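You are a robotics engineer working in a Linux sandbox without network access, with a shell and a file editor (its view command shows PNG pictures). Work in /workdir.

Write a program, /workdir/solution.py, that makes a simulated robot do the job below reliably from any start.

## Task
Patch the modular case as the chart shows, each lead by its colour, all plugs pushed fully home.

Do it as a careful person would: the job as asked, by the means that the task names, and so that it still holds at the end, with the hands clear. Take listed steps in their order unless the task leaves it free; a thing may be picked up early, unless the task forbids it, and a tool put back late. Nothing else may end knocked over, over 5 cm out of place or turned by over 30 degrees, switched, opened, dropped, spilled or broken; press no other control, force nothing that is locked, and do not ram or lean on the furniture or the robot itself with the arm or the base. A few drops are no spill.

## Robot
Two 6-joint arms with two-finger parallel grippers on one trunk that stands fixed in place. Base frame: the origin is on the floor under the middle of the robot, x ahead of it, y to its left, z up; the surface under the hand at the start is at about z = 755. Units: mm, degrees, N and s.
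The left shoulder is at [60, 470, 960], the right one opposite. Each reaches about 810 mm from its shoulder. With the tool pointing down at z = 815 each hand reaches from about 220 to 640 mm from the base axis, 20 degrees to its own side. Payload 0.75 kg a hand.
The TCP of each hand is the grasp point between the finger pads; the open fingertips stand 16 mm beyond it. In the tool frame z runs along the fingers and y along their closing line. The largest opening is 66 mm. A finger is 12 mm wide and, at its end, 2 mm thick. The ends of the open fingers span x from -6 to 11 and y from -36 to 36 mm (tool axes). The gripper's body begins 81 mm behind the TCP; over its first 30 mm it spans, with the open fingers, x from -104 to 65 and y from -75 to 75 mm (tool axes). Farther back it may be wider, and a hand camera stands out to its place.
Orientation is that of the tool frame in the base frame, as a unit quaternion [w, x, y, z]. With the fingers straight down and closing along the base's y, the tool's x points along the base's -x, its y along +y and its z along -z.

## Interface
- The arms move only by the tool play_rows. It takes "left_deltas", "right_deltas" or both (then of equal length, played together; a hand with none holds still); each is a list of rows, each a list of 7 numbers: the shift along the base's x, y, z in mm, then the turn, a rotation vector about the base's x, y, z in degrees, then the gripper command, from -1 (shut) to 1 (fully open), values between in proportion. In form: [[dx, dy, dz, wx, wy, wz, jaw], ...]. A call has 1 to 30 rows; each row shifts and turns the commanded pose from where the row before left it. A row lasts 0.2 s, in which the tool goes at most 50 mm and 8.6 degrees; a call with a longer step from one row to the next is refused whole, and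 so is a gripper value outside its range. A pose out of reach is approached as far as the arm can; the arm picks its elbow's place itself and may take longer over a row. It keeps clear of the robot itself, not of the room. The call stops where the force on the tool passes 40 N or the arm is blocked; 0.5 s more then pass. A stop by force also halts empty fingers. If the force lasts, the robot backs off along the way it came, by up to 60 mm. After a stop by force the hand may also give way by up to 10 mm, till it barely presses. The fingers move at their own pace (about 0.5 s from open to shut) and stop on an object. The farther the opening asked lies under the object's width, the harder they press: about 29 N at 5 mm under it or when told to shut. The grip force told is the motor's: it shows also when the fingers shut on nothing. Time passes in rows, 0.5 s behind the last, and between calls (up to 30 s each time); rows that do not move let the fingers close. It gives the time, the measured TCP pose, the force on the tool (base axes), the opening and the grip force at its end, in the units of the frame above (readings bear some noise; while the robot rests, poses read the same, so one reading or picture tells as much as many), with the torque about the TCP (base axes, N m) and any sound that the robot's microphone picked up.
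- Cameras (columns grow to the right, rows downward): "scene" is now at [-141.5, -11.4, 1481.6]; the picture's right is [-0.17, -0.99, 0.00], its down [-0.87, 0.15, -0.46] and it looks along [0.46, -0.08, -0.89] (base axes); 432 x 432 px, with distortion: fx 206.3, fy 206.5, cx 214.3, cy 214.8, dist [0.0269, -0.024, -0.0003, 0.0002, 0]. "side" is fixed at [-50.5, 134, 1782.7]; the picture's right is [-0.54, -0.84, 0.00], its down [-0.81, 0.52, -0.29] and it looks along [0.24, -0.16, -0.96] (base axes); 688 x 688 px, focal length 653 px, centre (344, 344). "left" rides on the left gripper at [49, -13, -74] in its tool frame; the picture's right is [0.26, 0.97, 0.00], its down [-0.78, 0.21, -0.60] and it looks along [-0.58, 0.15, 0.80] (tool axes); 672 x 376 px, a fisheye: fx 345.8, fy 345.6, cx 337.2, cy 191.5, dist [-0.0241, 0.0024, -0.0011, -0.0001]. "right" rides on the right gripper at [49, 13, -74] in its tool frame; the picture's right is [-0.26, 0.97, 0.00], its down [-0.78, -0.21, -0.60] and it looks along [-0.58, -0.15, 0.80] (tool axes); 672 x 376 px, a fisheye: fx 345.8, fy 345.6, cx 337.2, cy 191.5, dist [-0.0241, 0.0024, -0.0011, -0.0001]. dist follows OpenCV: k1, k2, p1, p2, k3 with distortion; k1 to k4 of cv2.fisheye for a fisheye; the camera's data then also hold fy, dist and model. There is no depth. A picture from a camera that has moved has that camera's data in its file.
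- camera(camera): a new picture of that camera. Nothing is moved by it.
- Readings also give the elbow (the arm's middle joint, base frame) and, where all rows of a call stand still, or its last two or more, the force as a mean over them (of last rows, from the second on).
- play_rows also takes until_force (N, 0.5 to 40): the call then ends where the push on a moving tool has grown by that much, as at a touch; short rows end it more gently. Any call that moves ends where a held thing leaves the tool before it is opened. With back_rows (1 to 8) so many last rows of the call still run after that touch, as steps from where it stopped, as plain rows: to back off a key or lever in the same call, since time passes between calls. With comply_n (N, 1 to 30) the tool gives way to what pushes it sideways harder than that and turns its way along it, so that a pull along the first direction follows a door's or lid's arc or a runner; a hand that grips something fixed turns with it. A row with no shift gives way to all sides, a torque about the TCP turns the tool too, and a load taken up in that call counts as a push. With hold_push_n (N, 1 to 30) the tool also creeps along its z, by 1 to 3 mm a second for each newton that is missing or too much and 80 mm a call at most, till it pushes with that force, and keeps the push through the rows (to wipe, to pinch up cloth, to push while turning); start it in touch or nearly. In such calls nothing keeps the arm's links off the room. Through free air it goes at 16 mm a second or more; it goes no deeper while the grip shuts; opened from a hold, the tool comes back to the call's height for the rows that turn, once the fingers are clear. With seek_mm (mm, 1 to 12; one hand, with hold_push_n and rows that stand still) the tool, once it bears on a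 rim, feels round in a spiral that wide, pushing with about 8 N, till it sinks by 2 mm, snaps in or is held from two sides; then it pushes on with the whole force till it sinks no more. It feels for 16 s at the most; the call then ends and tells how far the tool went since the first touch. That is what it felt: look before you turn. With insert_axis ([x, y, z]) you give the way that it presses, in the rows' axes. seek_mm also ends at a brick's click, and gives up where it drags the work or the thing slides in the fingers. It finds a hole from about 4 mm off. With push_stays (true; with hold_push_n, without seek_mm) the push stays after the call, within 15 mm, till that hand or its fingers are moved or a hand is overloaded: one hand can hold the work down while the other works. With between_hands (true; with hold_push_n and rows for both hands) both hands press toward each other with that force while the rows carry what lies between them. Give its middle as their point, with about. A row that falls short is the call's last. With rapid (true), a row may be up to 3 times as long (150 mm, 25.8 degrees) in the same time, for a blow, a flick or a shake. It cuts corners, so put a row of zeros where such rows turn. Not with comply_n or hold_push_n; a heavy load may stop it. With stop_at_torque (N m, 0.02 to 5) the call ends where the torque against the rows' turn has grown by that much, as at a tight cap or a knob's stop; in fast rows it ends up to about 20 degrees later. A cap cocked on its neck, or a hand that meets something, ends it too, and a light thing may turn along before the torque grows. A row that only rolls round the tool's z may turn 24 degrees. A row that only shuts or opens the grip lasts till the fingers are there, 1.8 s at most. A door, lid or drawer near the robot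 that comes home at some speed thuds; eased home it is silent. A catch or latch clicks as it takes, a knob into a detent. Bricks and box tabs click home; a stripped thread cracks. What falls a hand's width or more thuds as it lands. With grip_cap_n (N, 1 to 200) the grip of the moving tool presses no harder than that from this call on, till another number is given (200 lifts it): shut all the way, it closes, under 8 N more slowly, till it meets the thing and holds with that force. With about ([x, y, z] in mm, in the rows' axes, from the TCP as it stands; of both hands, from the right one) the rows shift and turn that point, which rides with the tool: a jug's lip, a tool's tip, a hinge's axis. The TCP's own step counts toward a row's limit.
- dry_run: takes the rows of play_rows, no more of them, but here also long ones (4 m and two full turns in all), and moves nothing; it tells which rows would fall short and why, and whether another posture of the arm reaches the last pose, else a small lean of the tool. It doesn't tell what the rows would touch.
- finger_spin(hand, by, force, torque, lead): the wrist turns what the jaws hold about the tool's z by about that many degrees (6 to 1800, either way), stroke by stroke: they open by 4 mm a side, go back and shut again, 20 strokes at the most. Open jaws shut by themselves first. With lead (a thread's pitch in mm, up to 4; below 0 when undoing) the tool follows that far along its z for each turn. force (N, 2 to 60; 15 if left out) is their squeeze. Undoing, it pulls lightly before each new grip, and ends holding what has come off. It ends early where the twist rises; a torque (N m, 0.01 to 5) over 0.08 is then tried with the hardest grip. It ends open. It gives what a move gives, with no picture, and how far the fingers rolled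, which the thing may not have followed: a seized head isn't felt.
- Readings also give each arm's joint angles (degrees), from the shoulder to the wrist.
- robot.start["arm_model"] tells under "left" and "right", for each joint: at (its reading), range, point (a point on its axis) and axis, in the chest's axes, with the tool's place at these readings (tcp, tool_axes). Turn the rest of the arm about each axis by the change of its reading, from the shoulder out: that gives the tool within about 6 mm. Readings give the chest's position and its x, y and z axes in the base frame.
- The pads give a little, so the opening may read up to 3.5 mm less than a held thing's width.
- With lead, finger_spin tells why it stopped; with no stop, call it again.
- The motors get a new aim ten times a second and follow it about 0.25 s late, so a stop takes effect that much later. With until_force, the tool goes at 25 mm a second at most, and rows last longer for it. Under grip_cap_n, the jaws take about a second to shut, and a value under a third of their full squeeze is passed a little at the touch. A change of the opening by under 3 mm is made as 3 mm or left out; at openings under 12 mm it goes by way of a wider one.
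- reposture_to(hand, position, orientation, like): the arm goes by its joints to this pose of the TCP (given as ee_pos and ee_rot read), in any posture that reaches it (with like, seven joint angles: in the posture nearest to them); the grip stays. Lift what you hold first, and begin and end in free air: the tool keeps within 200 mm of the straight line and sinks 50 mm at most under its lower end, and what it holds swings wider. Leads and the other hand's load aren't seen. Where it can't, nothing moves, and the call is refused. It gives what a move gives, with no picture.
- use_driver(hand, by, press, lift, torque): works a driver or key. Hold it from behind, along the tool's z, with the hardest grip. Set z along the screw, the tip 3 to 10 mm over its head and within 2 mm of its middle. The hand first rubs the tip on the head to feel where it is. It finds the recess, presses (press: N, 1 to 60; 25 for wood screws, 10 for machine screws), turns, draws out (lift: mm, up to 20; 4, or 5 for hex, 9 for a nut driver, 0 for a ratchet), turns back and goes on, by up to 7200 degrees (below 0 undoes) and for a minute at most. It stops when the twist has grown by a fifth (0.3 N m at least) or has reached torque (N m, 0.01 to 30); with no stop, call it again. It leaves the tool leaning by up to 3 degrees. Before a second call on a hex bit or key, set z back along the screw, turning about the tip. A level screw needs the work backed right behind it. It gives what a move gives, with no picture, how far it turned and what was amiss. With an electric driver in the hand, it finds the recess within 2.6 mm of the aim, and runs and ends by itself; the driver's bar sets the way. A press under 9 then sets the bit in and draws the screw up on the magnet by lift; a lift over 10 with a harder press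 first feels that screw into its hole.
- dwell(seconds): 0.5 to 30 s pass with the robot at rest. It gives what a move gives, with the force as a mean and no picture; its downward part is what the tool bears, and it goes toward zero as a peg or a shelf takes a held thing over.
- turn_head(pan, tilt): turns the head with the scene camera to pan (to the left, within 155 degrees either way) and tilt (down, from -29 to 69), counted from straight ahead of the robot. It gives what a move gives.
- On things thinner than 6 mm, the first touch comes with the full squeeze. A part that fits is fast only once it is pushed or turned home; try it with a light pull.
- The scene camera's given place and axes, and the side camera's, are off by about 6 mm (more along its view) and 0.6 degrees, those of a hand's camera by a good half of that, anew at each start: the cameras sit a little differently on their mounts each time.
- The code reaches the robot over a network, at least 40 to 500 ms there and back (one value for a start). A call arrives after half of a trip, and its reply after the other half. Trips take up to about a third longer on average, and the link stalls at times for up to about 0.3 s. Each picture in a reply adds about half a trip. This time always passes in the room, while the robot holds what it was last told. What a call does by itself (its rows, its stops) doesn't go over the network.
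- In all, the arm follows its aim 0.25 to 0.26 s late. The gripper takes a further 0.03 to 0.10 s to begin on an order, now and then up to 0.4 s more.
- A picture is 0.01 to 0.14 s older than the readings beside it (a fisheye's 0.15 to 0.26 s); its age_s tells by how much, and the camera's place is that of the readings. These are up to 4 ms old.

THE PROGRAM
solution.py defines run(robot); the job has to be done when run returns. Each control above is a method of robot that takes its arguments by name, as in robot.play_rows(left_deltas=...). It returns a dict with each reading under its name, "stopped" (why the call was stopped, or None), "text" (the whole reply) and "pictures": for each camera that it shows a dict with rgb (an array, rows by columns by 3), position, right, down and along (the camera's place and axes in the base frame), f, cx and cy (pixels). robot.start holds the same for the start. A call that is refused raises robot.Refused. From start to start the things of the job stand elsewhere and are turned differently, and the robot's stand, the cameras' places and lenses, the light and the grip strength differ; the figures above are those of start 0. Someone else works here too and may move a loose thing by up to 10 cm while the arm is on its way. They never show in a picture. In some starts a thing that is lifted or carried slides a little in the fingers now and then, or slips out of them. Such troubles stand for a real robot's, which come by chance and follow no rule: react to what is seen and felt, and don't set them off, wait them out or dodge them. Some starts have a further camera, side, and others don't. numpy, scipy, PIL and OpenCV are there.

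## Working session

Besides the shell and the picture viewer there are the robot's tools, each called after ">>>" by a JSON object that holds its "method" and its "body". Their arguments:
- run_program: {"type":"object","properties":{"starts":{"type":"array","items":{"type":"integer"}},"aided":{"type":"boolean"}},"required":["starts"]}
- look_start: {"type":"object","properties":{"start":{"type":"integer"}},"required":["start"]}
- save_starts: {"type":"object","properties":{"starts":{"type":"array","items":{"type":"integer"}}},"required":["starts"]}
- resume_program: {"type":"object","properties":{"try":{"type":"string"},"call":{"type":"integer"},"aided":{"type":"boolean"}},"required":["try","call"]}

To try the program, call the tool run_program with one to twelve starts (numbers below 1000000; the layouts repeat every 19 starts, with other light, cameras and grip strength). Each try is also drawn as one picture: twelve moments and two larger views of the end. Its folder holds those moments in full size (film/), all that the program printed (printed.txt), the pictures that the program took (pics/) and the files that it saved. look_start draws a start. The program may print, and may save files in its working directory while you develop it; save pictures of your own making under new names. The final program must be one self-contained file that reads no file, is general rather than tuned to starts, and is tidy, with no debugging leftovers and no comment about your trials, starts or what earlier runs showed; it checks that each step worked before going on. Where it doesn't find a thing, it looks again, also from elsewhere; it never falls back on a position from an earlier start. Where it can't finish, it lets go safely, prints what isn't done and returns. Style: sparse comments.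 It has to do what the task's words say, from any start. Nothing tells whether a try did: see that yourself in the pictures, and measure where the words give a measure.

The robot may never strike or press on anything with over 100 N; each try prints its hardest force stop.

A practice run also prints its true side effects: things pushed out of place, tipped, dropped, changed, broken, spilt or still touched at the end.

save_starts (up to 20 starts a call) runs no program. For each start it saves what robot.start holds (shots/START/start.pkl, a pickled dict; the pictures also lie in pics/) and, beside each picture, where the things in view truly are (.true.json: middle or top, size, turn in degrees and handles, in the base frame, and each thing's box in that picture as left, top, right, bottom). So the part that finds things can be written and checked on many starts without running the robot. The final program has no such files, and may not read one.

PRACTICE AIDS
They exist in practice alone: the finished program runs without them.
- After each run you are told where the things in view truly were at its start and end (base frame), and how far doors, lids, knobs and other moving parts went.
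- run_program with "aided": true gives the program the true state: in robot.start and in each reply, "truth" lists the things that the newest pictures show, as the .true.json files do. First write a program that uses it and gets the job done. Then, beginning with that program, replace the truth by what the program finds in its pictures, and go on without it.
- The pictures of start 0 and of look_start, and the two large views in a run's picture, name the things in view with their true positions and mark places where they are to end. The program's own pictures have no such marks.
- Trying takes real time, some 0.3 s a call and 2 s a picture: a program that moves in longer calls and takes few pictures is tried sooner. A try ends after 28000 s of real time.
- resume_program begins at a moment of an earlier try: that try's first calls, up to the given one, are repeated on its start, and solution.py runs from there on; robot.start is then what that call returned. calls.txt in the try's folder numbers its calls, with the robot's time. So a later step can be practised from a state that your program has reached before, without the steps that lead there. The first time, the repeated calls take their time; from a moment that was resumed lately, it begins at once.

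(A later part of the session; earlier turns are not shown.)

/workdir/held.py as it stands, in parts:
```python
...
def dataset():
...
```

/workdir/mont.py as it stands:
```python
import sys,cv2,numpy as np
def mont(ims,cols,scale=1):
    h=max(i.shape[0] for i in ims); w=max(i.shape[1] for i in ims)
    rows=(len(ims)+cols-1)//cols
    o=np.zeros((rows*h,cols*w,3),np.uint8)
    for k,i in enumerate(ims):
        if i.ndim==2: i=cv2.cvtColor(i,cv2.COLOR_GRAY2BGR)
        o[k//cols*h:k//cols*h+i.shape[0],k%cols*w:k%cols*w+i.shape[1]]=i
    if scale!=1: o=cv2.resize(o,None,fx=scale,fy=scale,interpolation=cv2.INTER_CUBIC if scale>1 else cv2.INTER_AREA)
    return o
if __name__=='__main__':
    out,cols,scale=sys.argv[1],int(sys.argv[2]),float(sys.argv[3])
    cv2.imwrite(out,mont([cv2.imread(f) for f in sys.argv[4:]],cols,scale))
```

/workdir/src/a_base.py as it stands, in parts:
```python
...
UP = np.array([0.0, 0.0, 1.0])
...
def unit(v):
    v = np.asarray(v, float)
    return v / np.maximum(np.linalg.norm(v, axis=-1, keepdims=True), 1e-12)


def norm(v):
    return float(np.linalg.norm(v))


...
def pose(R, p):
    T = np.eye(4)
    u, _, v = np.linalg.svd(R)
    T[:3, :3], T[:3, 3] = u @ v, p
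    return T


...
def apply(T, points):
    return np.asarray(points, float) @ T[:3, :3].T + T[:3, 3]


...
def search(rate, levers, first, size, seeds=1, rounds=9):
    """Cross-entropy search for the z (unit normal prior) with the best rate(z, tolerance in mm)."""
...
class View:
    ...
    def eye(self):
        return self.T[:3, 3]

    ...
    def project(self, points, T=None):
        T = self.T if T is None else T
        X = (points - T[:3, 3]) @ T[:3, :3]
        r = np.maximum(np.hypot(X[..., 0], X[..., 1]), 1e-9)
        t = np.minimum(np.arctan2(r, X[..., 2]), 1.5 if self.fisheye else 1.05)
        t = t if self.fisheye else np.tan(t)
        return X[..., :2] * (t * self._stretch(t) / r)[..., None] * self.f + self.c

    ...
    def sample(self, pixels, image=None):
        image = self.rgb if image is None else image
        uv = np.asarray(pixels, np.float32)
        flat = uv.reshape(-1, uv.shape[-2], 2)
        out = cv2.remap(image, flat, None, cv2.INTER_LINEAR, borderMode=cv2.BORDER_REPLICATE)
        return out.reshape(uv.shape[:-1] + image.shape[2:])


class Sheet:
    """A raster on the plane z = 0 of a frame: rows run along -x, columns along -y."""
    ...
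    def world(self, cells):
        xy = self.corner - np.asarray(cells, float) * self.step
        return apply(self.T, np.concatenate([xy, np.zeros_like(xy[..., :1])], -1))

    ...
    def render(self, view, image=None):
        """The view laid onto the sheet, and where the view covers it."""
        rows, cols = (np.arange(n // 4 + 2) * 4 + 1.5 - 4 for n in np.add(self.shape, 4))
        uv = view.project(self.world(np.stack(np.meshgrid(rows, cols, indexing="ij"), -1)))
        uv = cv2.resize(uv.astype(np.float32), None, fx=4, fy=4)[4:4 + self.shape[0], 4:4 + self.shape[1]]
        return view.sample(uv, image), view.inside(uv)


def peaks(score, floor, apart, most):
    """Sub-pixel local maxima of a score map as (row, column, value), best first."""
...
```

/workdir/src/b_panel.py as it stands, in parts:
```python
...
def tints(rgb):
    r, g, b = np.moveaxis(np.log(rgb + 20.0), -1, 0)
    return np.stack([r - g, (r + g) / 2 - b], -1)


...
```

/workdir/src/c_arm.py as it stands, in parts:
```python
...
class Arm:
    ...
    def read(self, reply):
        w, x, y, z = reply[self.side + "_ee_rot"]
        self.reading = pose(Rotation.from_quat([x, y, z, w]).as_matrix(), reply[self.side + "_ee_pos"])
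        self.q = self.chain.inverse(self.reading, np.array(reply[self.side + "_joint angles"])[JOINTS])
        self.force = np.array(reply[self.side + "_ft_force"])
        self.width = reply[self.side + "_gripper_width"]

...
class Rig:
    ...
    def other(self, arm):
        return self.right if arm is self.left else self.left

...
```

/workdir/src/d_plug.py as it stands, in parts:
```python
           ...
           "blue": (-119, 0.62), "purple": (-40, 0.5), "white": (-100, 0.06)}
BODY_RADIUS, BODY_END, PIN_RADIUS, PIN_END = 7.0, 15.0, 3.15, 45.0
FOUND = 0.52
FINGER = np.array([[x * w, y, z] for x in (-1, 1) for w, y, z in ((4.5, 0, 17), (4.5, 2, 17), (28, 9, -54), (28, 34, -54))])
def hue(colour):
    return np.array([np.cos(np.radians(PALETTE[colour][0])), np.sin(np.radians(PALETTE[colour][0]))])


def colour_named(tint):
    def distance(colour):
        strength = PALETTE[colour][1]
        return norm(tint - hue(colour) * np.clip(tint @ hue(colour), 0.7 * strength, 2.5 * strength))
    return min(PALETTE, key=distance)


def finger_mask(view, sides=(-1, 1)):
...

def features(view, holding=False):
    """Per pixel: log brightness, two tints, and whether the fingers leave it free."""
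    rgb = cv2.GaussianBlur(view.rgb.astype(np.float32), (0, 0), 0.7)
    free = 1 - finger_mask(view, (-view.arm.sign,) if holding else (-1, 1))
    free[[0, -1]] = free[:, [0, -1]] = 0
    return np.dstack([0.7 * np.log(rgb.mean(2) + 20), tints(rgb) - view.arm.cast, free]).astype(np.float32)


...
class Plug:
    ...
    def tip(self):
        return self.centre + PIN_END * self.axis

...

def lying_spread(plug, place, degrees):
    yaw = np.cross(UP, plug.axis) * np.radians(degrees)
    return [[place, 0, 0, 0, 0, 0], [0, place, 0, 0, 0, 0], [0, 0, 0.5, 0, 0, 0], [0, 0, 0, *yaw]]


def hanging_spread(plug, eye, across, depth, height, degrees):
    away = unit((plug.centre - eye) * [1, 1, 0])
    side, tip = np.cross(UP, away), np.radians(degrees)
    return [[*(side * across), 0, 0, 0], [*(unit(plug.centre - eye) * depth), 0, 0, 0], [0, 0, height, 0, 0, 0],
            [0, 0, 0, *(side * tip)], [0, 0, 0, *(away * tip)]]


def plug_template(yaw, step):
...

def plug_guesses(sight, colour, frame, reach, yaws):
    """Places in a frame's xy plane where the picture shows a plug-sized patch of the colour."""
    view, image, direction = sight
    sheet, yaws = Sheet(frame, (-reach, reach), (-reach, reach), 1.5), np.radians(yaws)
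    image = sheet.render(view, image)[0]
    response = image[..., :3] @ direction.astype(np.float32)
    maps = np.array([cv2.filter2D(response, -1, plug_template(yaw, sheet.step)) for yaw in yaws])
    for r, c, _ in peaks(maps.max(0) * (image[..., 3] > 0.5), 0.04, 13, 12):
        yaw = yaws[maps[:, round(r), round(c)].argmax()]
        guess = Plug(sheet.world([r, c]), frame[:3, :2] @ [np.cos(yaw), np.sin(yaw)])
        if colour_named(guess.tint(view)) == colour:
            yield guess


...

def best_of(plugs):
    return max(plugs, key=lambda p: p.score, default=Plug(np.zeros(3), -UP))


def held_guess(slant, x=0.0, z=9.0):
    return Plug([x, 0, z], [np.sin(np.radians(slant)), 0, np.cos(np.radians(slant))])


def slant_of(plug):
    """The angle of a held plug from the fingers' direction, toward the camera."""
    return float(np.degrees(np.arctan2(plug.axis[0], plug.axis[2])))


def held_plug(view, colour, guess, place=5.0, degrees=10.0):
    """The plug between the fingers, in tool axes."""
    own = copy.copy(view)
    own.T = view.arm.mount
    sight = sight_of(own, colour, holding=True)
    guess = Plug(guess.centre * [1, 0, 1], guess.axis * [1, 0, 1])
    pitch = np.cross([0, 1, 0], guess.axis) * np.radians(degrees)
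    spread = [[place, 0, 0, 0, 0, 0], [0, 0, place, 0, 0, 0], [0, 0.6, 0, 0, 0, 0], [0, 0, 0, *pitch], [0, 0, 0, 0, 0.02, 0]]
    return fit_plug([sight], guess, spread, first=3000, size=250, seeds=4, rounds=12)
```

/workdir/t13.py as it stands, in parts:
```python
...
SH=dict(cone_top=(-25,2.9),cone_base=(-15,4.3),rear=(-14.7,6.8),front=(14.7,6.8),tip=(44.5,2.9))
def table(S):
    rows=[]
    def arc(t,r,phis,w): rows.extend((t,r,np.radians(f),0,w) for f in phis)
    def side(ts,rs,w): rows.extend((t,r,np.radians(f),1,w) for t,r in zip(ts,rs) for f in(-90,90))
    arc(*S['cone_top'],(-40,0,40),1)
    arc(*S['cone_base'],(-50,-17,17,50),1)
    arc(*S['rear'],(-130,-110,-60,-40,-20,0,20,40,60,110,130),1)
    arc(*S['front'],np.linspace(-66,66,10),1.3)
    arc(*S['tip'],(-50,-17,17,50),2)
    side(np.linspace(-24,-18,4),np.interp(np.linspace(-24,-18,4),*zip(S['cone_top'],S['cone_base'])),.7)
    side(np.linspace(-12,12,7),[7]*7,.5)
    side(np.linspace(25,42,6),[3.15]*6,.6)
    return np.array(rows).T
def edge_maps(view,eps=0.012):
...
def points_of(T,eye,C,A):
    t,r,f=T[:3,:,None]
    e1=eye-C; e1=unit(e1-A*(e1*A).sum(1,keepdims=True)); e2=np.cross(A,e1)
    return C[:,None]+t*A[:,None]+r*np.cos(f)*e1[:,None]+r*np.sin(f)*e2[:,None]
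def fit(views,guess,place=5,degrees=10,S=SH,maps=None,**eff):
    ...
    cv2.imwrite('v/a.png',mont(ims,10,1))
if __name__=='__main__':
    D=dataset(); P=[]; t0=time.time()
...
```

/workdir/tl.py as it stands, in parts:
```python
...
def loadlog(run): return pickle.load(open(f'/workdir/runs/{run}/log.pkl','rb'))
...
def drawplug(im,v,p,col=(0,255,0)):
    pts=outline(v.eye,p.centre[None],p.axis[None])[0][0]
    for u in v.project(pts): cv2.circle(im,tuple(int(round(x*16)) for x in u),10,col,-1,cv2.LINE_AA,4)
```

View /workdir/v/a.png

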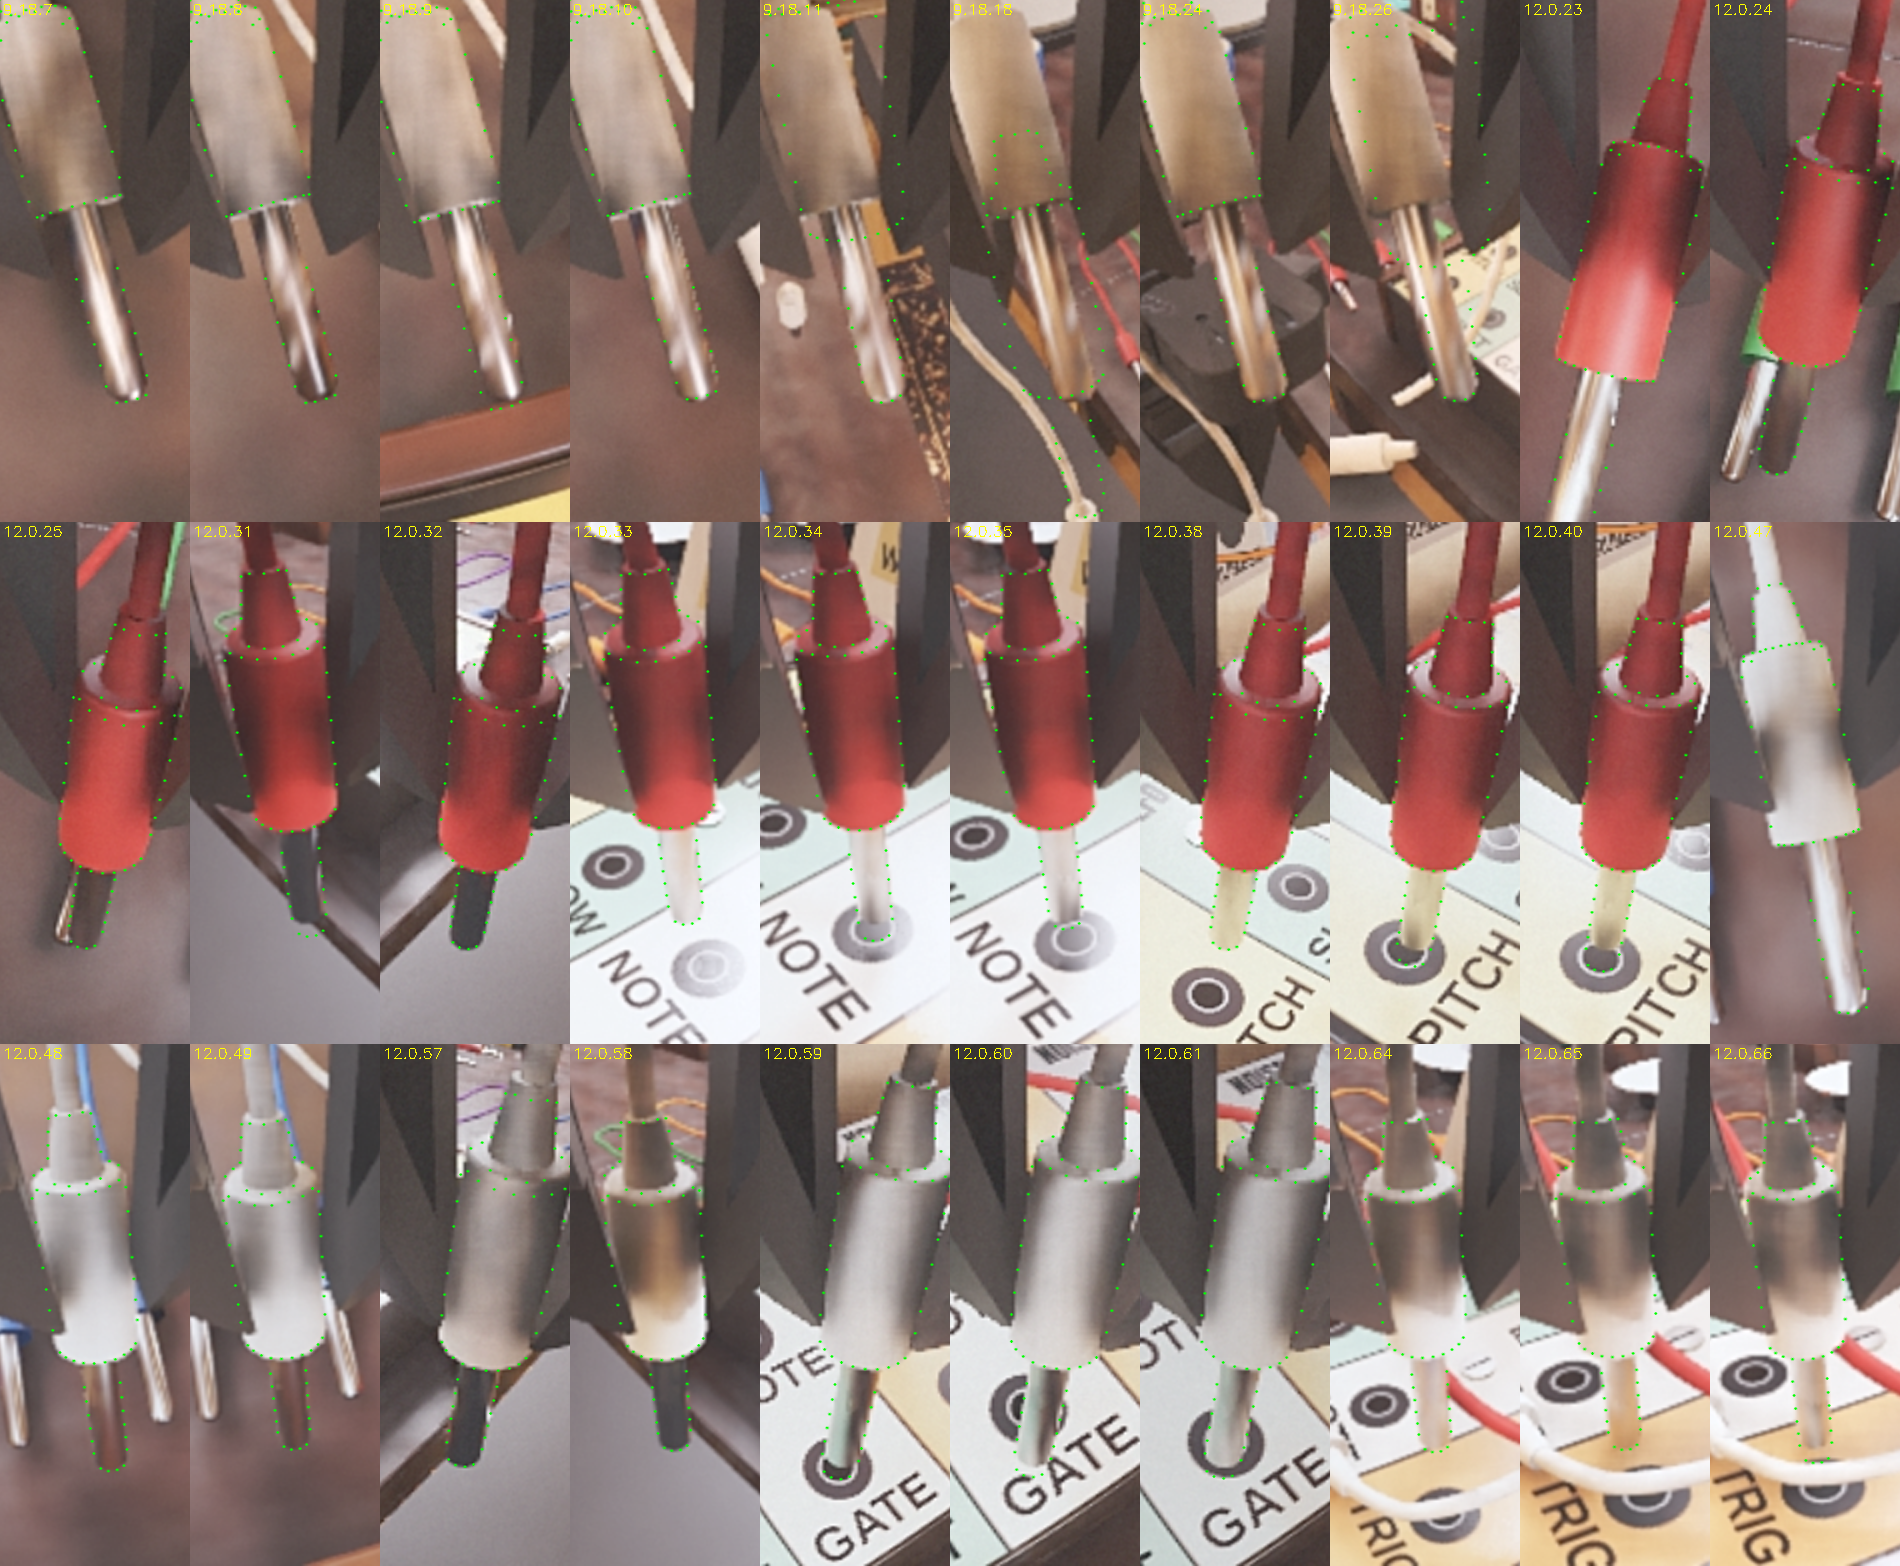

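```bash
cd /workdir; cat > t14.py <<'E'
from t13 import *
from scipy.optimize import minimize
D={d['id']:d for d in dataset()}
G=[(40.1,'9.0.9 9.0.10 9.0.11 9.0.18 9.0.24 9.0.26'),(65.4,'9.0.7 9.0.8'),(23,'9.0.23 9.0.25'),(33.9,'12.0.24'),(21,'12.0.25 12.0.32 12.0.38 12.0.39 12.0.40'),(25.3,'12.0.31 12.0.33 12.0.34 12.0.35'),(64.5,'12.0.47'),(33.2,'12.0.48'),(25.6,'12.0.49 12.0.58 12.0.64 12.0.65 12.0.66'),(25.3,'12.0.57 12.0.59 12.0.60 12.0.61')]
if __name__=='__main__':
  ims=[]
  for al,ids in G:
    ds=[D[i] for i in ids.split()]; M=np.mean([edge_maps(d['v']) for d in ds],0); v=ds[0]['v']
    p=fit([v],held_guess(al,5 if '9.0' in ids else 0,12),maps=M); q=fit([v],held_guess(al,p.centre[0],p.centre[2]),3,.01,maps=M)
    print(al,ids,f'{slant_of(p):.1f} {p.score:.3f} {q.score:.3f}',q.centre,q.tip)
    im=cv2.resize((M.max(0)*255).astype(np.uint8),None,fx=3,fy=3,interpolation=cv2.INTER_CUBIC); im=cv2.cvtColor(im,cv2.COLOR_GRAY2BGR)
    for u in v.project(points_of(table(SH),v.eye,q.centre[None],q.axis[None]))[0]: cv2.circle(im,tuple(int(round((3*x+1)*16)) for x in u),14,(0,0,255),-1,cv2.LINE_AA,4)
    ims.append(cv2.rotate(im,cv2.ROTATE_180)[380:,880:1180].copy())
  cv2.imwrite('v/a.png',mont(ims,5,1))
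E
python3 t14.py
```

```text
40.1 9.0.9 9.0.10 9.0.11 9.0.18 9.0.24 9.0.26 37.9 0.516 0.499 [ 6.62  0.19 14.07] [35.61  0.02 48.49]
65.4 9.0.7 9.0.8 66.4 0.495 0.495 [ 8.07  0.06 13.95] [48.98 -0.4  32.68]
23 9.0.23 9.0.25 25.5 0.574 0.571 [16.87  0.95  8.81] [34.43  3.28 50.18]
33.9 12.0.24 33.0 0.559 0.553 [ 2.05  0.31 14.64] [27.14  1.43 51.98]
21 12.0.25 12.0.32 12.0.38 12.0.39 12.0.40 19.2 0.556 0.530 [ 0.61  0.24 15.42] [16.74  0.33 57.43]
25.3 12.0.31 12.0.33 12.0.34 12.0.35 23.5 0.527 0.521 [-0.56  0.11  8.14] [18.67 -0.08 48.82]
64.5 12.0.47 60.9 0.522 0.469 [-1.71 -0.02 16.04] [38.89  1.35 35.4 ]
33.2 12.0.48 31.0 0.535 0.524 [-2.13  0.49 15.52] [22.5   1.77 53.16]
25.6 12.0.49 12.0.58 12.0.64 12.0.65 12.0.66 23.8 0.474 0.466 [-2.6   0.28 15.76] [16.84  1.37 56.33]
25.3 12.0.57 12.0.59 12.0.60 12.0.61 28.0 0.510 0.457 [-2.13  0.31  9.73] [17.1   0.83 50.42]
```

View /workdir/v/a.png

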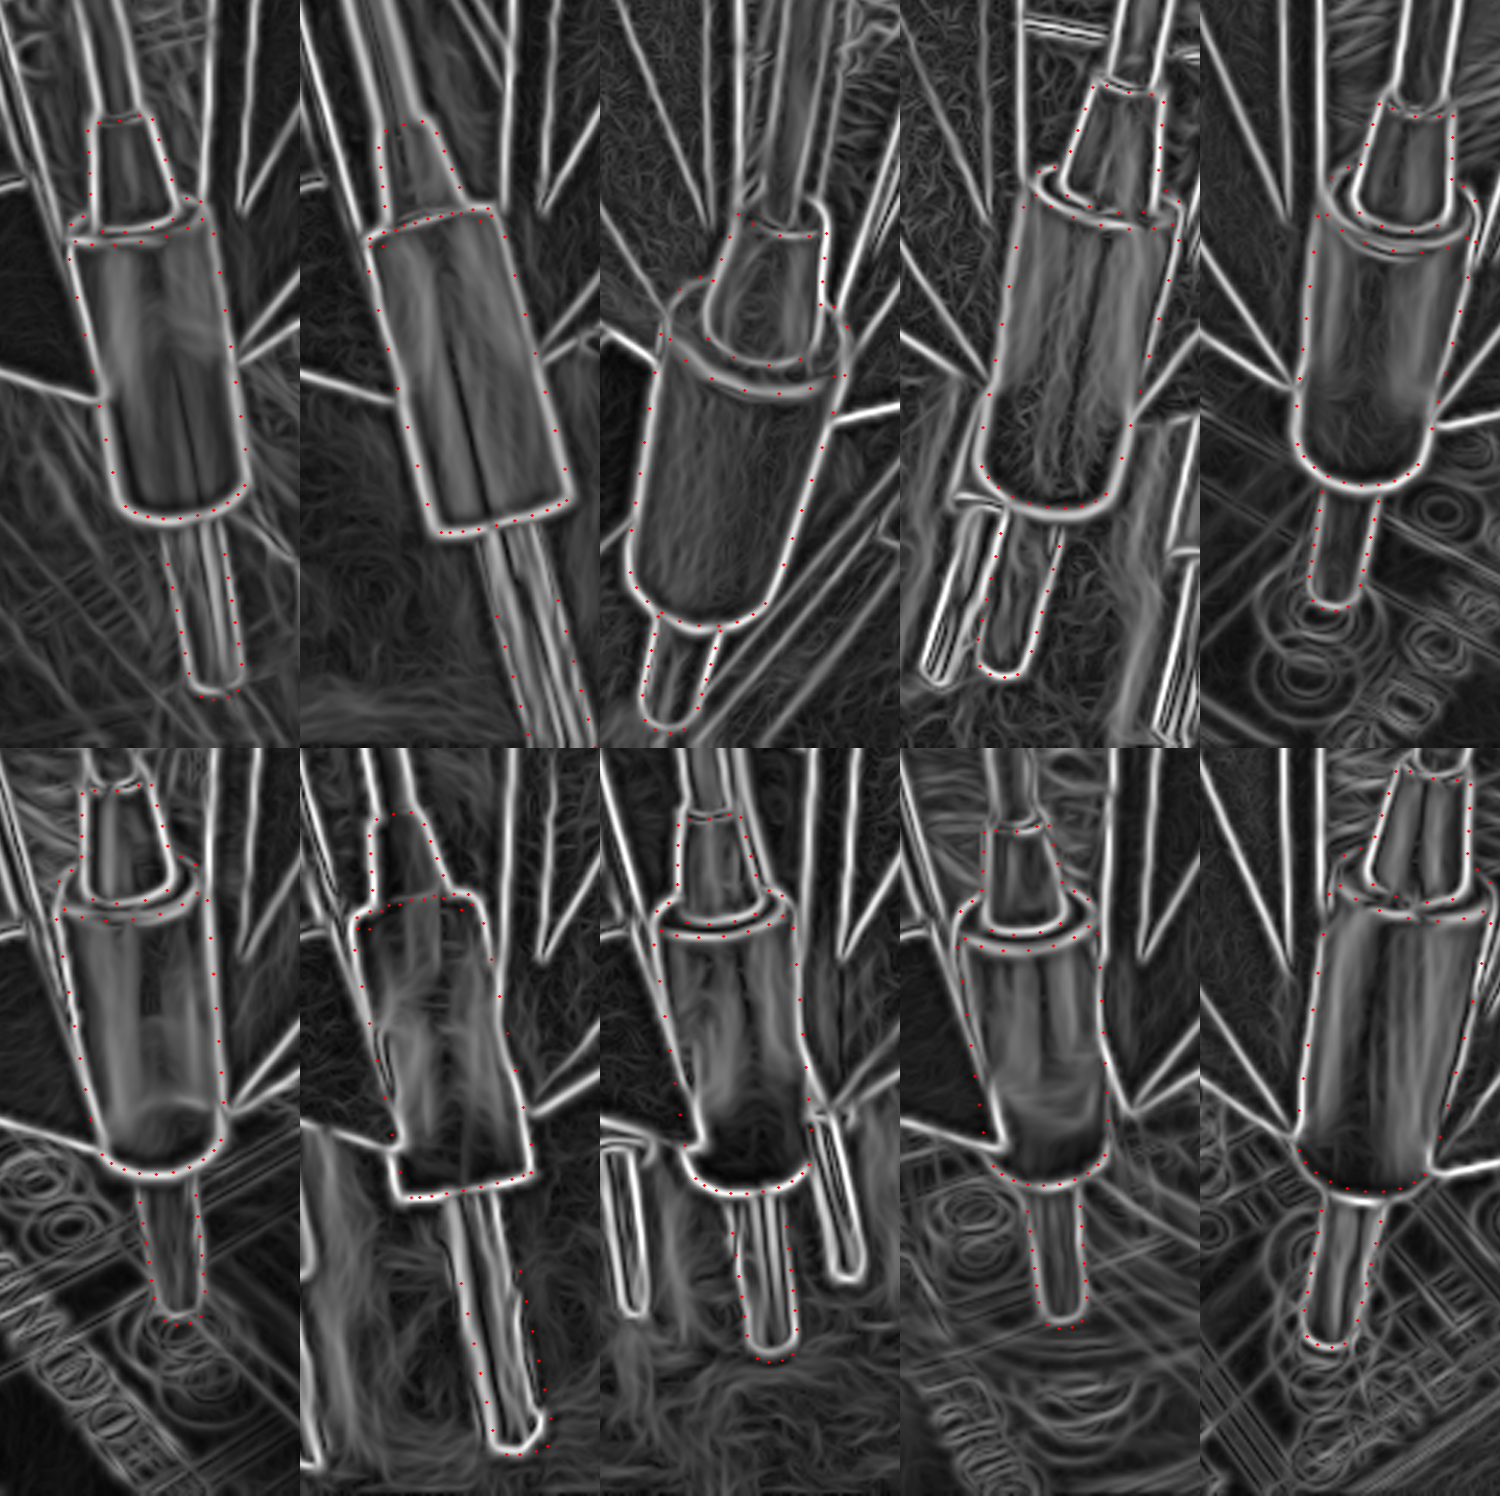

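```bash
cd /workdir; cat > t15.py <<'E'
from t14 import *
import t13
items=[]
for al,ids in G:
    ds=[D[i] for i in ids.split()]; M=np.mean([edge_maps(d['v']) for d in ds],0); v=ds[0]['v']
    q=fit([v],held_guess(al,5 if '9.0' in ids else 0,12),5,.01,maps=M)
    free=1-finger_mask(v,(-v.arm.sign,)); M=M*free+0.25*(1-free); M[:,[0,-1]]=.25
    items.append([al,v,M,np.concatenate([cv2.GaussianBlur(m,(0,0),.8) for m in M.astype(np.float32)]),np.r_[q.centre,q.axis[1]]])
def score(item,x,T):
    al,v,M,S,_=item; H=M.shape[1]; C=x[None,:3]; A=unit(np.array([[np.sin(np.radians(al)),x[3],np.cos(np.radians(al))]]))
    uv=v.project(points_of(T,v.eye,C,A)); T2=T.copy(); T2[0]+=T[3]*.1; T2[2]+=(1-T[3])*.01
    d=(v.project(points_of(T2,v.eye,C,A))-uv)[0]; k=np.round(np.arctan2(d[:,0],-d[:,1])/np.pi*12)%12
    uv[...,1]=np.clip(uv[...,1],0,H-1)+k*H
    return float((v.sample(uv,S)@T[4])[0]/T[4].sum())
def mk(s):
    S=dict(cone_top=(s[0],s[1]),cone_base=(s[2],s[3]),rear=(s[4],s[5]),front=(s[6],s[7]),tip=(s[8],s[9])); T=table(S)
    T[1,(T[3]==1)&(T[1]==7)]=s[10]; T[1,(T[3]==1)&(T[0]>20)]=s[11]; return T
s=np.array([-25,2.9,-15,4.3,-14.7,6.8,14.7,6.8,43.8,2.9,7,3.1])
for it in range(6):
    T=mk(s)
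    for item in items:
        sc=np.array([1,.3,1,.01]); r=minimize(lambda x:-score(item,item[4]+x*sc,T),np.zeros(4),method='Nelder-Mead',options=dict(initial_simplex=np.r_[np.zeros((1,4)),np.eye(4)*.5],xatol=.02,fatol=1e-4)); item[4]=item[4]+r.x*sc
    for i in range(12):
        c=s[i]+np.arange(-.6,.61,.1); 
        def tot(x): s2=s.copy(); s2[i]=x; T=mk(s2); return np.mean([score(item,item[4],T) for item in items])
        v=[tot(x) for x in c]; s[i]=c[np.argmax(v)]
    print(s,round(max(v),4))
E
python3 t15.py
```

```text
[-25.    2.7 -15.2   4.2 -14.8   6.5  15.    6.8  43.2   2.9   6.9   3. ] 0.5111
[-25.    2.7 -15.2   4.1 -14.8   6.5  15.    6.8  43.2   2.8   6.9   3. ] 0.5186
[-25.    2.7 -15.2   4.1 -14.8   6.5  15.    6.8  43.2   2.8   6.9   3. ] 0.5194
[-25.    2.7 -15.2   4.1 -14.8   6.5  15.    6.8  43.2   2.8   6.9   3. ] 0.5195
[-25.    2.7 -15.2   4.1 -14.8   6.5  15.    6.8  43.2   2.8   6.9   3. ] 0.5195
[-25.    2.7 -15.2   4.1 -14.8   6.5  15.    6.8  43.2   2.8   6.9   3. ] 0.5195
```

```bash
cd /workdir; sed -i "s/^SH=.*/SH=dict(cone_top=(-25,2.7),cone_base=(-15.2,4.1),rear=(-14.8,6.5),front=(15,6.8),tip=(43.3,2.8))/; s/\[7\]\*7/[6.9]*7/; s/\[3.15\]\*6/[3.0]*6/" t13.py
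cat > t16.py <<'E'
from t14 import *
import t13
for eps in (0.006,0.012,0.025):
  print('eps',eps); E1=[];E2=[]
  for al,ids in G:
    ds=[D[i] for i in ids.split()]; Ms=[edge_maps(d['v'],eps) for d in ds]; v=ds[0]['v']; g=held_guess(al+4,5 if '9.0' in ids else 0,12)
    p=fit([v],g,maps=np.mean(Ms,0)); singles=[fit([v],g,maps=M) for M in Ms]
    print(al,f'{slant_of(p)-al:5.1f} {p.score:.3f}',p.centre.round(1),p.tip.round(1),'|',np.array([slant_of(q)-al for q in singles]).round(1),np.array([q.score for q in singles]))
E
python3 t16.py
```

```text
eps 0.006
40.1   0.3 0.618 [ 6.4  0.1 14.6] [35.6 -0.  48.9] | [-2.7 -0.1  0.4  0.4  0.7  0.3] [0.59 0.68 0.6  0.63 0.63 0.65]
65.4  -1.8 0.539 [ 7.6 -0.  14.5] [47.9 -0.6 34.5] | [-4.1 -0.3] [0.52 0.56]
23  -0.1 0.666 [17.   0.9  8.7] [34.5  3.3 50. ] | [ 0.  -0.3] [0.7  0.64]
33.9   0.7 0.680 [ 2.5  0.3 14.3] [28.   1.3 51.3] | [0.8] [0.68]
21  -0.0 0.655 [ 0.8  0.2 15.3] [16.9  0.3 57.3] | [-0.5 -0.4 -0.   0.4  0.6] [0.64 0.69 0.68 0.66 0.66]
25.3  -0.6 0.625 [-0.7  0.1  8.3] [18.2 -0.1 49.1] | [-1.1 -0.4  0.  -0.4] [0.64 0.65 0.61 0.64]
64.5   1.2 0.571 [-1.5  0.3 15.4] [39.5  2.4 33.9] | [1.2] [0.57]
33.2  -0.9 0.668 [-2.2  0.5 15.5] [21.8  1.7 53.6] | [-1.] [0.67]
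25.6  -0.5 0.588 [-2.6  0.3 15.7] [16.5  1.4 56.4] | [-1.2 -0.6 -0.3 -0.3 -0.4] [0.67 0.72 0.52 0.57 0.56]
25.3  -0.2 0.599 [-0.9  0.1  8.4] [18.2  0.6 49.1] | [-0.5 -0.2 -0.4 -0. ] [0.67 0.56 0.58 0.59]
eps 0.012
40.1   0.3 0.583 [ 6.4  0.1 14.6] [35.6 -0.  48.9] | [-2.6 -0.1  0.4  0.4  0.6  0.4] [0.56 0.64 0.56 0.59 0.6  0.61]
65.4  -2.1 0.509 [ 7.5 -0.  14.5] [47.7 -0.7 34.7] | [-4.1 -0.4] [0.49 0.53]
23  -0.1 0.627 [17.   0.9  8.6] [34.5  3.3 50. ] | [ 0.  -0.2] [0.66 0.6 ]
33.9   0.7 0.640 [ 2.5  0.3 14.2] [28.1  1.3 51.3] | [0.7] [0.64]
21  -0.0 0.619 [ 0.8  0.2 15.3] [16.9  0.3 57.3] | [-0.5 -0.4 -0.   0.3  0.6] [0.6  0.66 0.63 0.63 0.62]
25.3  -0.5 0.585 [-0.7  0.1  8.3] [18.2 -0.1 49.2] | [-1.1 -0.4  0.  -0.5] [0.61 0.6  0.57 0.6 ]
64.5   1.2 0.537 [-1.5  0.3 15.4] [39.4  2.4 33.9] | [1.2] [0.54]
33.2  -0.9 0.620 [-2.2  0.5 15.6] [21.8  1.7 53.6] | [-0.9] [0.62]
25.6  -0.6 0.548 [-2.5  0.3 15.6] [16.5  1.4 56.4] | [-1.2 -0.7 -0.4 -0.3 -0.4] [0.62 0.68 0.48 0.53 0.52]
25.3  -0.2 0.564 [-0.9  0.1  8.4] [18.2  0.6 49.1] | [-0.5 -0.2 -0.4 -0. ] [0.64 0.54 0.54 0.56]
eps 0.025
40.1   0.3 0.520 [ 6.4  0.1 14.6] [35.6 -0.  48.9] | [-2.7 -0.3  0.4  0.3  0.6  0.3] [0.5  0.57 0.5  0.53 0.53 0.54]
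65.4  -1.7 0.455 [ 7.6 -0.  14.5] [47.9 -0.6 34.5] | [-4.  -0.4] [0.44 0.48]
23  -0.1 0.555 [17.1  0.9  8.6] [34.5  3.3 50. ] | [ 0.  -0.2] [0.59 0.53]
33.9   0.7 0.567 [ 2.5  0.3 14.2] [28.1  1.3 51.3] | [0.7] [0.57]
21  -0.0 0.555 [ 0.8  0.2 15.3] [16.9  0.3 57.3] | [-0.5 -0.4 -0.   0.2  0.6] [0.53 0.6  0.56 0.57 0.56]
25.3  -0.6 0.517 [-0.7  0.1  8.3] [18.2 -0.1 49.1] | [-1.1 -0.4 -0.1 -0.4] [0.54 0.52 0.51 0.53]
64.5   1.2 0.474 [-1.5  0.3 15.3] [39.5  2.3 33.9] | [0.9] [0.47]
33.2  -1.0 0.535 [-2.2  0.5 15.4] [21.8  1.7 53.5] | [-1.] [0.54]
25.6  -0.6 0.481 [-2.5  0.3 15.6] [16.5  1.4 56.3] | [-1.3 -0.7 -0.4 -0.3 -0.5] [0.53 0.62 0.41 0.46 0.45]
25.3  -0.2 0.502 [-0.9  0.1  8.4] [18.2  0.7 49.1] | [-0.5  3.9 -0.3  0. ] [0.59 0.43 0.47 0.49]
```

```bash
cd /workdir; cp src/d_plug.py v/d_plug_old.py; python3 - <<'E'
s=open('src/d_plug.py').read()
a=s.index('def features('); b=s.index('def lying_spread')
new='''def features(view):
    """Per pixel: log brightness, two tints, and whether the fingers leave it free."""
    rgb = cv2.GaussianBlur(view.rgb.astype(np.float32), (0, 0), 0.7)
    free = 1 - finger_mask(view)
    free[[0, -1]] = free[:, [0, -1]] = 0
    return np.dstack([0.7 * np.log(rgb.mean(2) + 20), tints(rgb) - view.arm.cast, free]).astype(np.float32)


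class Edges:
    """For each of twelve directions, how much each pixel stands out as an edge among its neighbours."""

    def __init__(self, view, fingers=(-1, 1)):
        rgb = view.rgb.astype(np.float32)
        image = np.dstack([np.log(rgb.mean(2) + 30), 0.8 * tints(rgb)]).astype(np.float32)
        y, x = np.mgrid[-5:6, -5:6]
        maps = []
        for a in np.arange(12) * np.pi / 12:
            across, along = x * np.cos(a) + y * np.sin(a), y * np.cos(a) - x * np.sin(a)
            kernel = across * np.exp(-(across / 0.9) ** 2 / 2 - (along / 2.2) ** 2 / 2)
            maps.append(np.linalg.norm(cv2.filter2D(image, -1, kernel / (kernel * across).sum()), axis=2))
        maps = np.minimum(maps / (2 * cv2.GaussianBlur(np.max(maps, 0), (0, 0), 2.5) + 0.016), 1)
        maps[:, finger_mask(view, fingers) > 0] = maps[:, [0, -1]] = maps[:, :, [0, -1]] = 0.27
        self.view, self.maps, self.widened = view, maps.astype(np.float32), {}

    def along(self, pixels, tangents, width):
        """Strength of edges with these tangents, within a band so many pixels wide."""
        if width not in self.widened:
            wide = cv2.dilate(np.concatenate(self.maps), np.ones((width, width), np.uint8))
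            self.widened[width] = cv2.blur(wide, (width, width))
        height = self.maps.shape[1]
        layer = np.round(np.arctan2(tangents[:, 0], -tangents[:, 1]) * 12 / np.pi) % 12
        rows = np.clip(pixels[..., 1], 0, height - 1) + layer * height
        return self.view.sample(np.stack([pixels[..., 0], rows], -1), self.widened[width])


class Plug:
    """centre: the middle of the coloured body; axis: toward the pin's tip."""

    def __init__(self, centre, axis, score=0.0):
        self.centre, self.axis, self.score = np.array(centre, float), unit(axis), score

    @property
    def tip(self):
        return self.centre + PIN_END * self.axis

    def moved(self, T):
        return Plug(apply(T, self.centre), T[:3, :3] @ self.axis, self.score)

    def tint(self, view):
        uv = view.project(self.centre + np.arange(-8, 13, 2)[:, None] * self.axis)
        return np.median(tints(view.sample(uv[None])[0].astype(float)), 0) - view.arm.cast

    def outline(self, eye):
        """The edges that an eye sees, as points and tangents (along, toward the eye, across) with weights."""
        ahead = (eye - self.centre) @ self.axis
        arcs = [(-25, 2.7, (0, 40), 1), (-14.8, 6.5, (0, 20, 40, 60), 1), (15, 6.8, (7, 22, 37, 51, 66), 1.3)]
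        if ahead < -25:
            arcs += [(-15.2, 4.1, (17, 50), 1), (-14.8, 6.5, (110, 130), 1)]
        if ahead > 25:
            arcs += [(15, 3, (25,), 1), (15, 6.8, (110, 130), 1)]
        rows = [(t, r * np.cos(a), r * np.sin(a), 0, -np.sin(a), np.cos(a), weight)
                for t, r, angles, weight in arcs for a in np.radians(angles)]
        rows += [(t, 0, 6.24 + 0.14 * t, 1, 0, 0.14, 0.7) for t in (-24, -22, -20, -18)]
        rows += [(t, 0, 6.9, 1, 0, 0, 0.5) for t in range(-12, 13, 4)]
        rows += [(t, 0, PIN_RADIUS, 1, 0, 0, 0.6) for t in np.linspace(25, 41, 6)]
        middle = PIN_END - PIN_RADIUS
        end = unit([norm(np.cross(eye - self.centre, self.axis)), middle - ahead])
        rows += [(*([middle, 0] + out * end), across, *(-lean * end), 1, 2) for out, across, lean in ((2.9, 0.7, 0.2), (2.3, 2, 0.7))]
        rows = np.r_[rows, np.array(rows) * [1, 1, -1, 1, 1, -1, 1]]
        return rows[:, :3], rows[:, 3:6], rows[:, 6] / rows[:, 6].sum()


def placed(points, eye, centres, axes):
    """An outline's points for each of several plugs."""
    across = unit(np.cross(axes, eye - centres))
    return centres[:, None] + points @ np.stack([axes, np.cross(across, axes), across], 1)


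def outline_score(edges, outline, centres, axes, tolerance=0.0):
    view, (points, tangents, weights) = edges.view, outline
    mean = view.eye, centres.mean(0, keepdims=True), unit(axes.mean(0, keepdims=True))
    tangents = (view.project(placed(points + 0.1 * tangents, *mean)) - view.project(placed(points, *mean)))[0]
    width = 1 if tolerance < 0.5 else 3
    return edges.along(view.project(placed(points, view.eye, centres, axes)), tangents, width) @ weights


def fit_plug(sights, guess, spread, **effort):
    """The plug whose outline fits the sights' edges best; spread: rows of one-sigma changes of centre and axis."""
    spread = np.array(spread, float)
    levers = np.hypot(np.linalg.norm(spread[:, :3], axis=1), 15 * np.linalg.norm(spread[:, 3:], axis=1))
    outlines = [guess.outline(edges.view.eye) for edges in sights]

    def rate(z, tolerance):
        centres, axes = guess.centre + z @ spread[:, :3], unit(guess.axis + z @ spread[:, 3:])
        return np.mean([outline_score(*sight, centres, axes, tolerance) for sight in zip(sights, outlines)], 0)

    score, z = search(rate, levers, **effort)
    return Plug(guess.centre + z @ spread[:, :3], guess.axis + z @ spread[:, 3:], score)


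'''
s=s[:a]+new+s[b:]
a=s.index('def plug_guesses'); b=s.index('def best_of')
s=s[:a]+'''def plug_guesses(view, colour, frame, reach, yaws):
    """Places in a frame's xy plane where the picture shows a plug-sized patch of the colour."""
    sheet, yaws = Sheet(frame, (-reach, reach), (-reach, reach), 1.5), np.radians(yaws)
    image = sheet.render(view, features(view))[0]
    response = image[..., :3] @ np.float32([1, 0, 0] if colour == "white" else [0, *hue(colour)])
    maps = np.array([cv2.filter2D(response, -1, plug_template(yaw, sheet.step)) for yaw in yaws])
    for r, c, _ in peaks(maps.max(0) * (image[..., 3] > 0.5), 0.04, 13, 12):
        yaw = yaws[maps[:, round(r), round(c)].argmax()]
        guess = Plug(sheet.world([r, c]), frame[:3, :2] @ [np.cos(yaw), np.sin(yaw)])
        if colour_named(guess.tint(view)) == colour:
            yield guess


def lying_plugs(view, colour, level, centre, reach):
    """Plugs of a colour that lie on a level surface near a place, best first."""
    edges, plugs = Edges(view), []
    frame = pose(np.eye(3), [*centre[:2], level + BODY_RADIUS])
    for guess in plug_guesses(view, colour, frame, reach, range(0, 360, 12)):
        ways = [Plug(guess.centre, way * guess.axis) for way in (1, -1)]
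        plugs.append(best_of(fit_plug([edges], p, lying_spread(p, 2.5, 7), first=800, size=100, seeds=2, rounds=7) for p in ways))
    plugs = sorted((p for p in plugs if p.score > FOUND), key=lambda p: -p.score)
    return [p for i, p in enumerate(plugs) if all(norm(p.centre - other.centre) > 12 for other in plugs[:i])]


def hanging_plug(view, colour, centre, reach):
    edges, toward = Edges(view), unit((view.eye - centre) * [1, 1, 0])
    frame = pose(np.array([UP, np.cross(toward, UP), toward]).T, centre)
    guesses = itertools.islice(plug_guesses(view, colour, frame, reach, range(156, 205, 8)), 4)
    return best_of(fit_plug([edges], p, hanging_spread(p, view.eye, 2, 15, 3, 5), first=4000, size=150, seeds=3) for p in guesses)


'''+s[b:]
a=s.index('def held_plug')
s=s[:a]+'''def held_edges(view):
    """The edges that a hand's camera sees, in tool axes."""
    own = copy.copy(view)
    own.T = view.arm.mount
    return Edges(own, (-view.arm.sign,))


def held_plug(sights, guess, place=5.0, degrees=10.0):
    """The plug between the fingers, in tool axes."""
    guess = Plug(guess.centre * [1, 0, 1], guess.axis * [1, 0, 1])
    pitch = np.cross([0, 1, 0], guess.axis) * np.radians(degrees)
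    spread = [[place, 0, 0, 0, 0, 0], [0, 0, place, 0, 0, 0], [0, 0.5, 0, 0, 0, 0], [0, 0, 0, *pitch], [0, 0, 0, 0, 0.015, 0]]
    return fit_plug(sights, guess, spread, first=10000, size=200, seeds=4, rounds=10)
'''
s=s.replace('7.0, 15.0, 3.15, 45.0','7.0, 15.0, 3.0, 45.0').replace('FOUND = 0.52','FOUND = 0.4')
open('src/d_plug.py','w').write(s)
t=open('tl.py').read()
t=t.replace("pts=outline(v.eye,p.centre[None],p.axis[None])[0][0]","pts=placed(p.outline(v.eye)[0],v.eye,p.centre[None],p.axis[None])[0]")
open('tl.py','w').write(t)
E
cat > t16.py <<'E'
from held import *
D={d['id']:d for d in dataset()}
G=[(40.1,'9.0.9 9.0.10 9.0.11 9.0.18 9.0.24 9.0.26'),(65.4,'9.0.7 9.0.8'),(23,'9.0.23 9.0.25'),(33.9,'12.0.24'),(21,'12.0.25 12.0.32 12.0.38 12.0.39 12.0.40'),(25.3,'12.0.31 12.0.33 12.0.34 12.0.35'),(64.5,'12.0.47'),(33.2,'12.0.48'),(25.6,'12.0.49 12.0.58 12.0.64 12.0.65 12.0.66'),(25.3,'12.0.57 12.0.59 12.0.60 12.0.61')]
for al,ids in G:
    ds=[D[i] for i in ids.split()]; t0=time.time(); Es=[held_edges(d['v']) for d in ds]; g=held_guess(al+4,5 if '9.0' in ids else 0,12)
    singles=[held_plug([E],g) for E in Es]; dt=(time.time()-t0)/len(ds); p=held_plug(Es,g)
    print(al,f'{slant_of(p)-al:5.1f} {p.score:.3f}',p.centre.round(1),p.tip.round(1),'|',np.array([slant_of(q)-al for q in singles]).round(1),np.array([q.score for q in singles]),round(dt,2))
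E
python3 t16.py; cat t11.py | head -30; python3 - <<'E'
exec(open('/workdir/tl.py').read())
for r in ('011_start0','011_start7','012_start12'):
    L=loadlog(r); print(r,[(i,e['name'].split('/')[-1]) for i,e in enumerate(L)][14:])
E
```

```text
40.1   0.2 0.600 [ 6.4  0.  14.7] [35.5  0.  49. ] | [-2.8 -0.2  0.2  0.4  0.7  0.8] [0.57 0.66 0.59 0.61 0.61 0.62] 0.25
65.4  -0.2 0.564 [ 7.6 -0.  14.5] [48.5 -0.5 33.4] | [-2.3  1. ] [0.55 0.59] 0.21
23   0.0 0.653 [17.1  0.9  8.6] [34.6  3.3 50. ] | [0.2 0. ] [0.69 0.64] 0.23
33.9   0.9 0.678 [ 2.3  0.3 14.6] [28.   1.3 51.5] | [1.] [0.68] 0.22
21   0.3 0.647 [ 0.6  0.2 15.6] [17.   0.3 57.6] | [-0.2  0.1  0.3  0.6  0.9] [0.63 0.68 0.67 0.65 0.65] 0.27
25.3  -0.4 0.613 [-0.7  0.   8.4] [18.2 -0.1 49.2] | [-0.9 -0.5  0.2 -0.4] [0.63 0.63 0.6  0.63] 0.23
64.5  -0.7 0.631 [-1.9  0.1 16. ] [38.4  2.1 35.9] | [-0.7] [0.63] 0.21
33.2  -0.9 0.656 [-2.3  0.5 15.8] [21.7  1.6 53.8] | [-0.9] [0.66] 0.23
25.6  -0.5 0.580 [-2.6  0.3 15.7] [16.5  1.4 56.4] | [-1.2 -0.7 -0.2 -0.2 -0.5] [0.65 0.7  0.52 0.57 0.54] 0.23
25.3  -0.1 0.594 [-0.9  0.2  8.4] [18.2  0.7 49.1] | [-0.3 -0.1 -0.1  0. ] [0.66 0.57 0.58 0.59] 0.23
from tl import *
import tl
for s in (0,7,10,12,14,18):
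    L=loadlog(f'011_start{s}'); C=L[0]['case']; P=Panel(C,viewof(L[0])); V=[]
    for side in SIDES:
        W=[fullview(L,i) for i,e in enumerate(L) if e['cam']==side][:-3]; W[-1].arm.cast=P.cast(W)
        for v in W: v.arm=W[-1].arm
        V+=W
    tl.DEBUG=s in(12,)
    t0=time.time(); T,m=read_chart(V,C); print(s,gap(T,C@CHART_BEHIND_CASE),m,round(time.time()-t0,1))
011_start0 [(14, 'main'), (15, 'main'), (16, 'main'), (17, 'main'), (18, 'main'), (19, 'main'), (20, 'main'), (21, 'main'), (22, 'main'), (23, 'main'), (24, 'main'), (25, 'main'), (26, 'main')]
011_start7 [(14, 'main'), (15, 'main'), (16, 'main'), (17, 'main'), (18, 'main'), (19, 'main'), (20, 'main'), (21, 'main'), (22, 'main'), (23, 'main'), (24, 'main')]
012_start12 [(14, 'calibrate'), (15, 'calibrate'), (16, 'calibrate'), (17, 'calibrate'), (18, 'survey'), (19, 'survey'), (20, 'survey'), (21, 'pick'), (22, 'pick'), (23, 'measure')]
```

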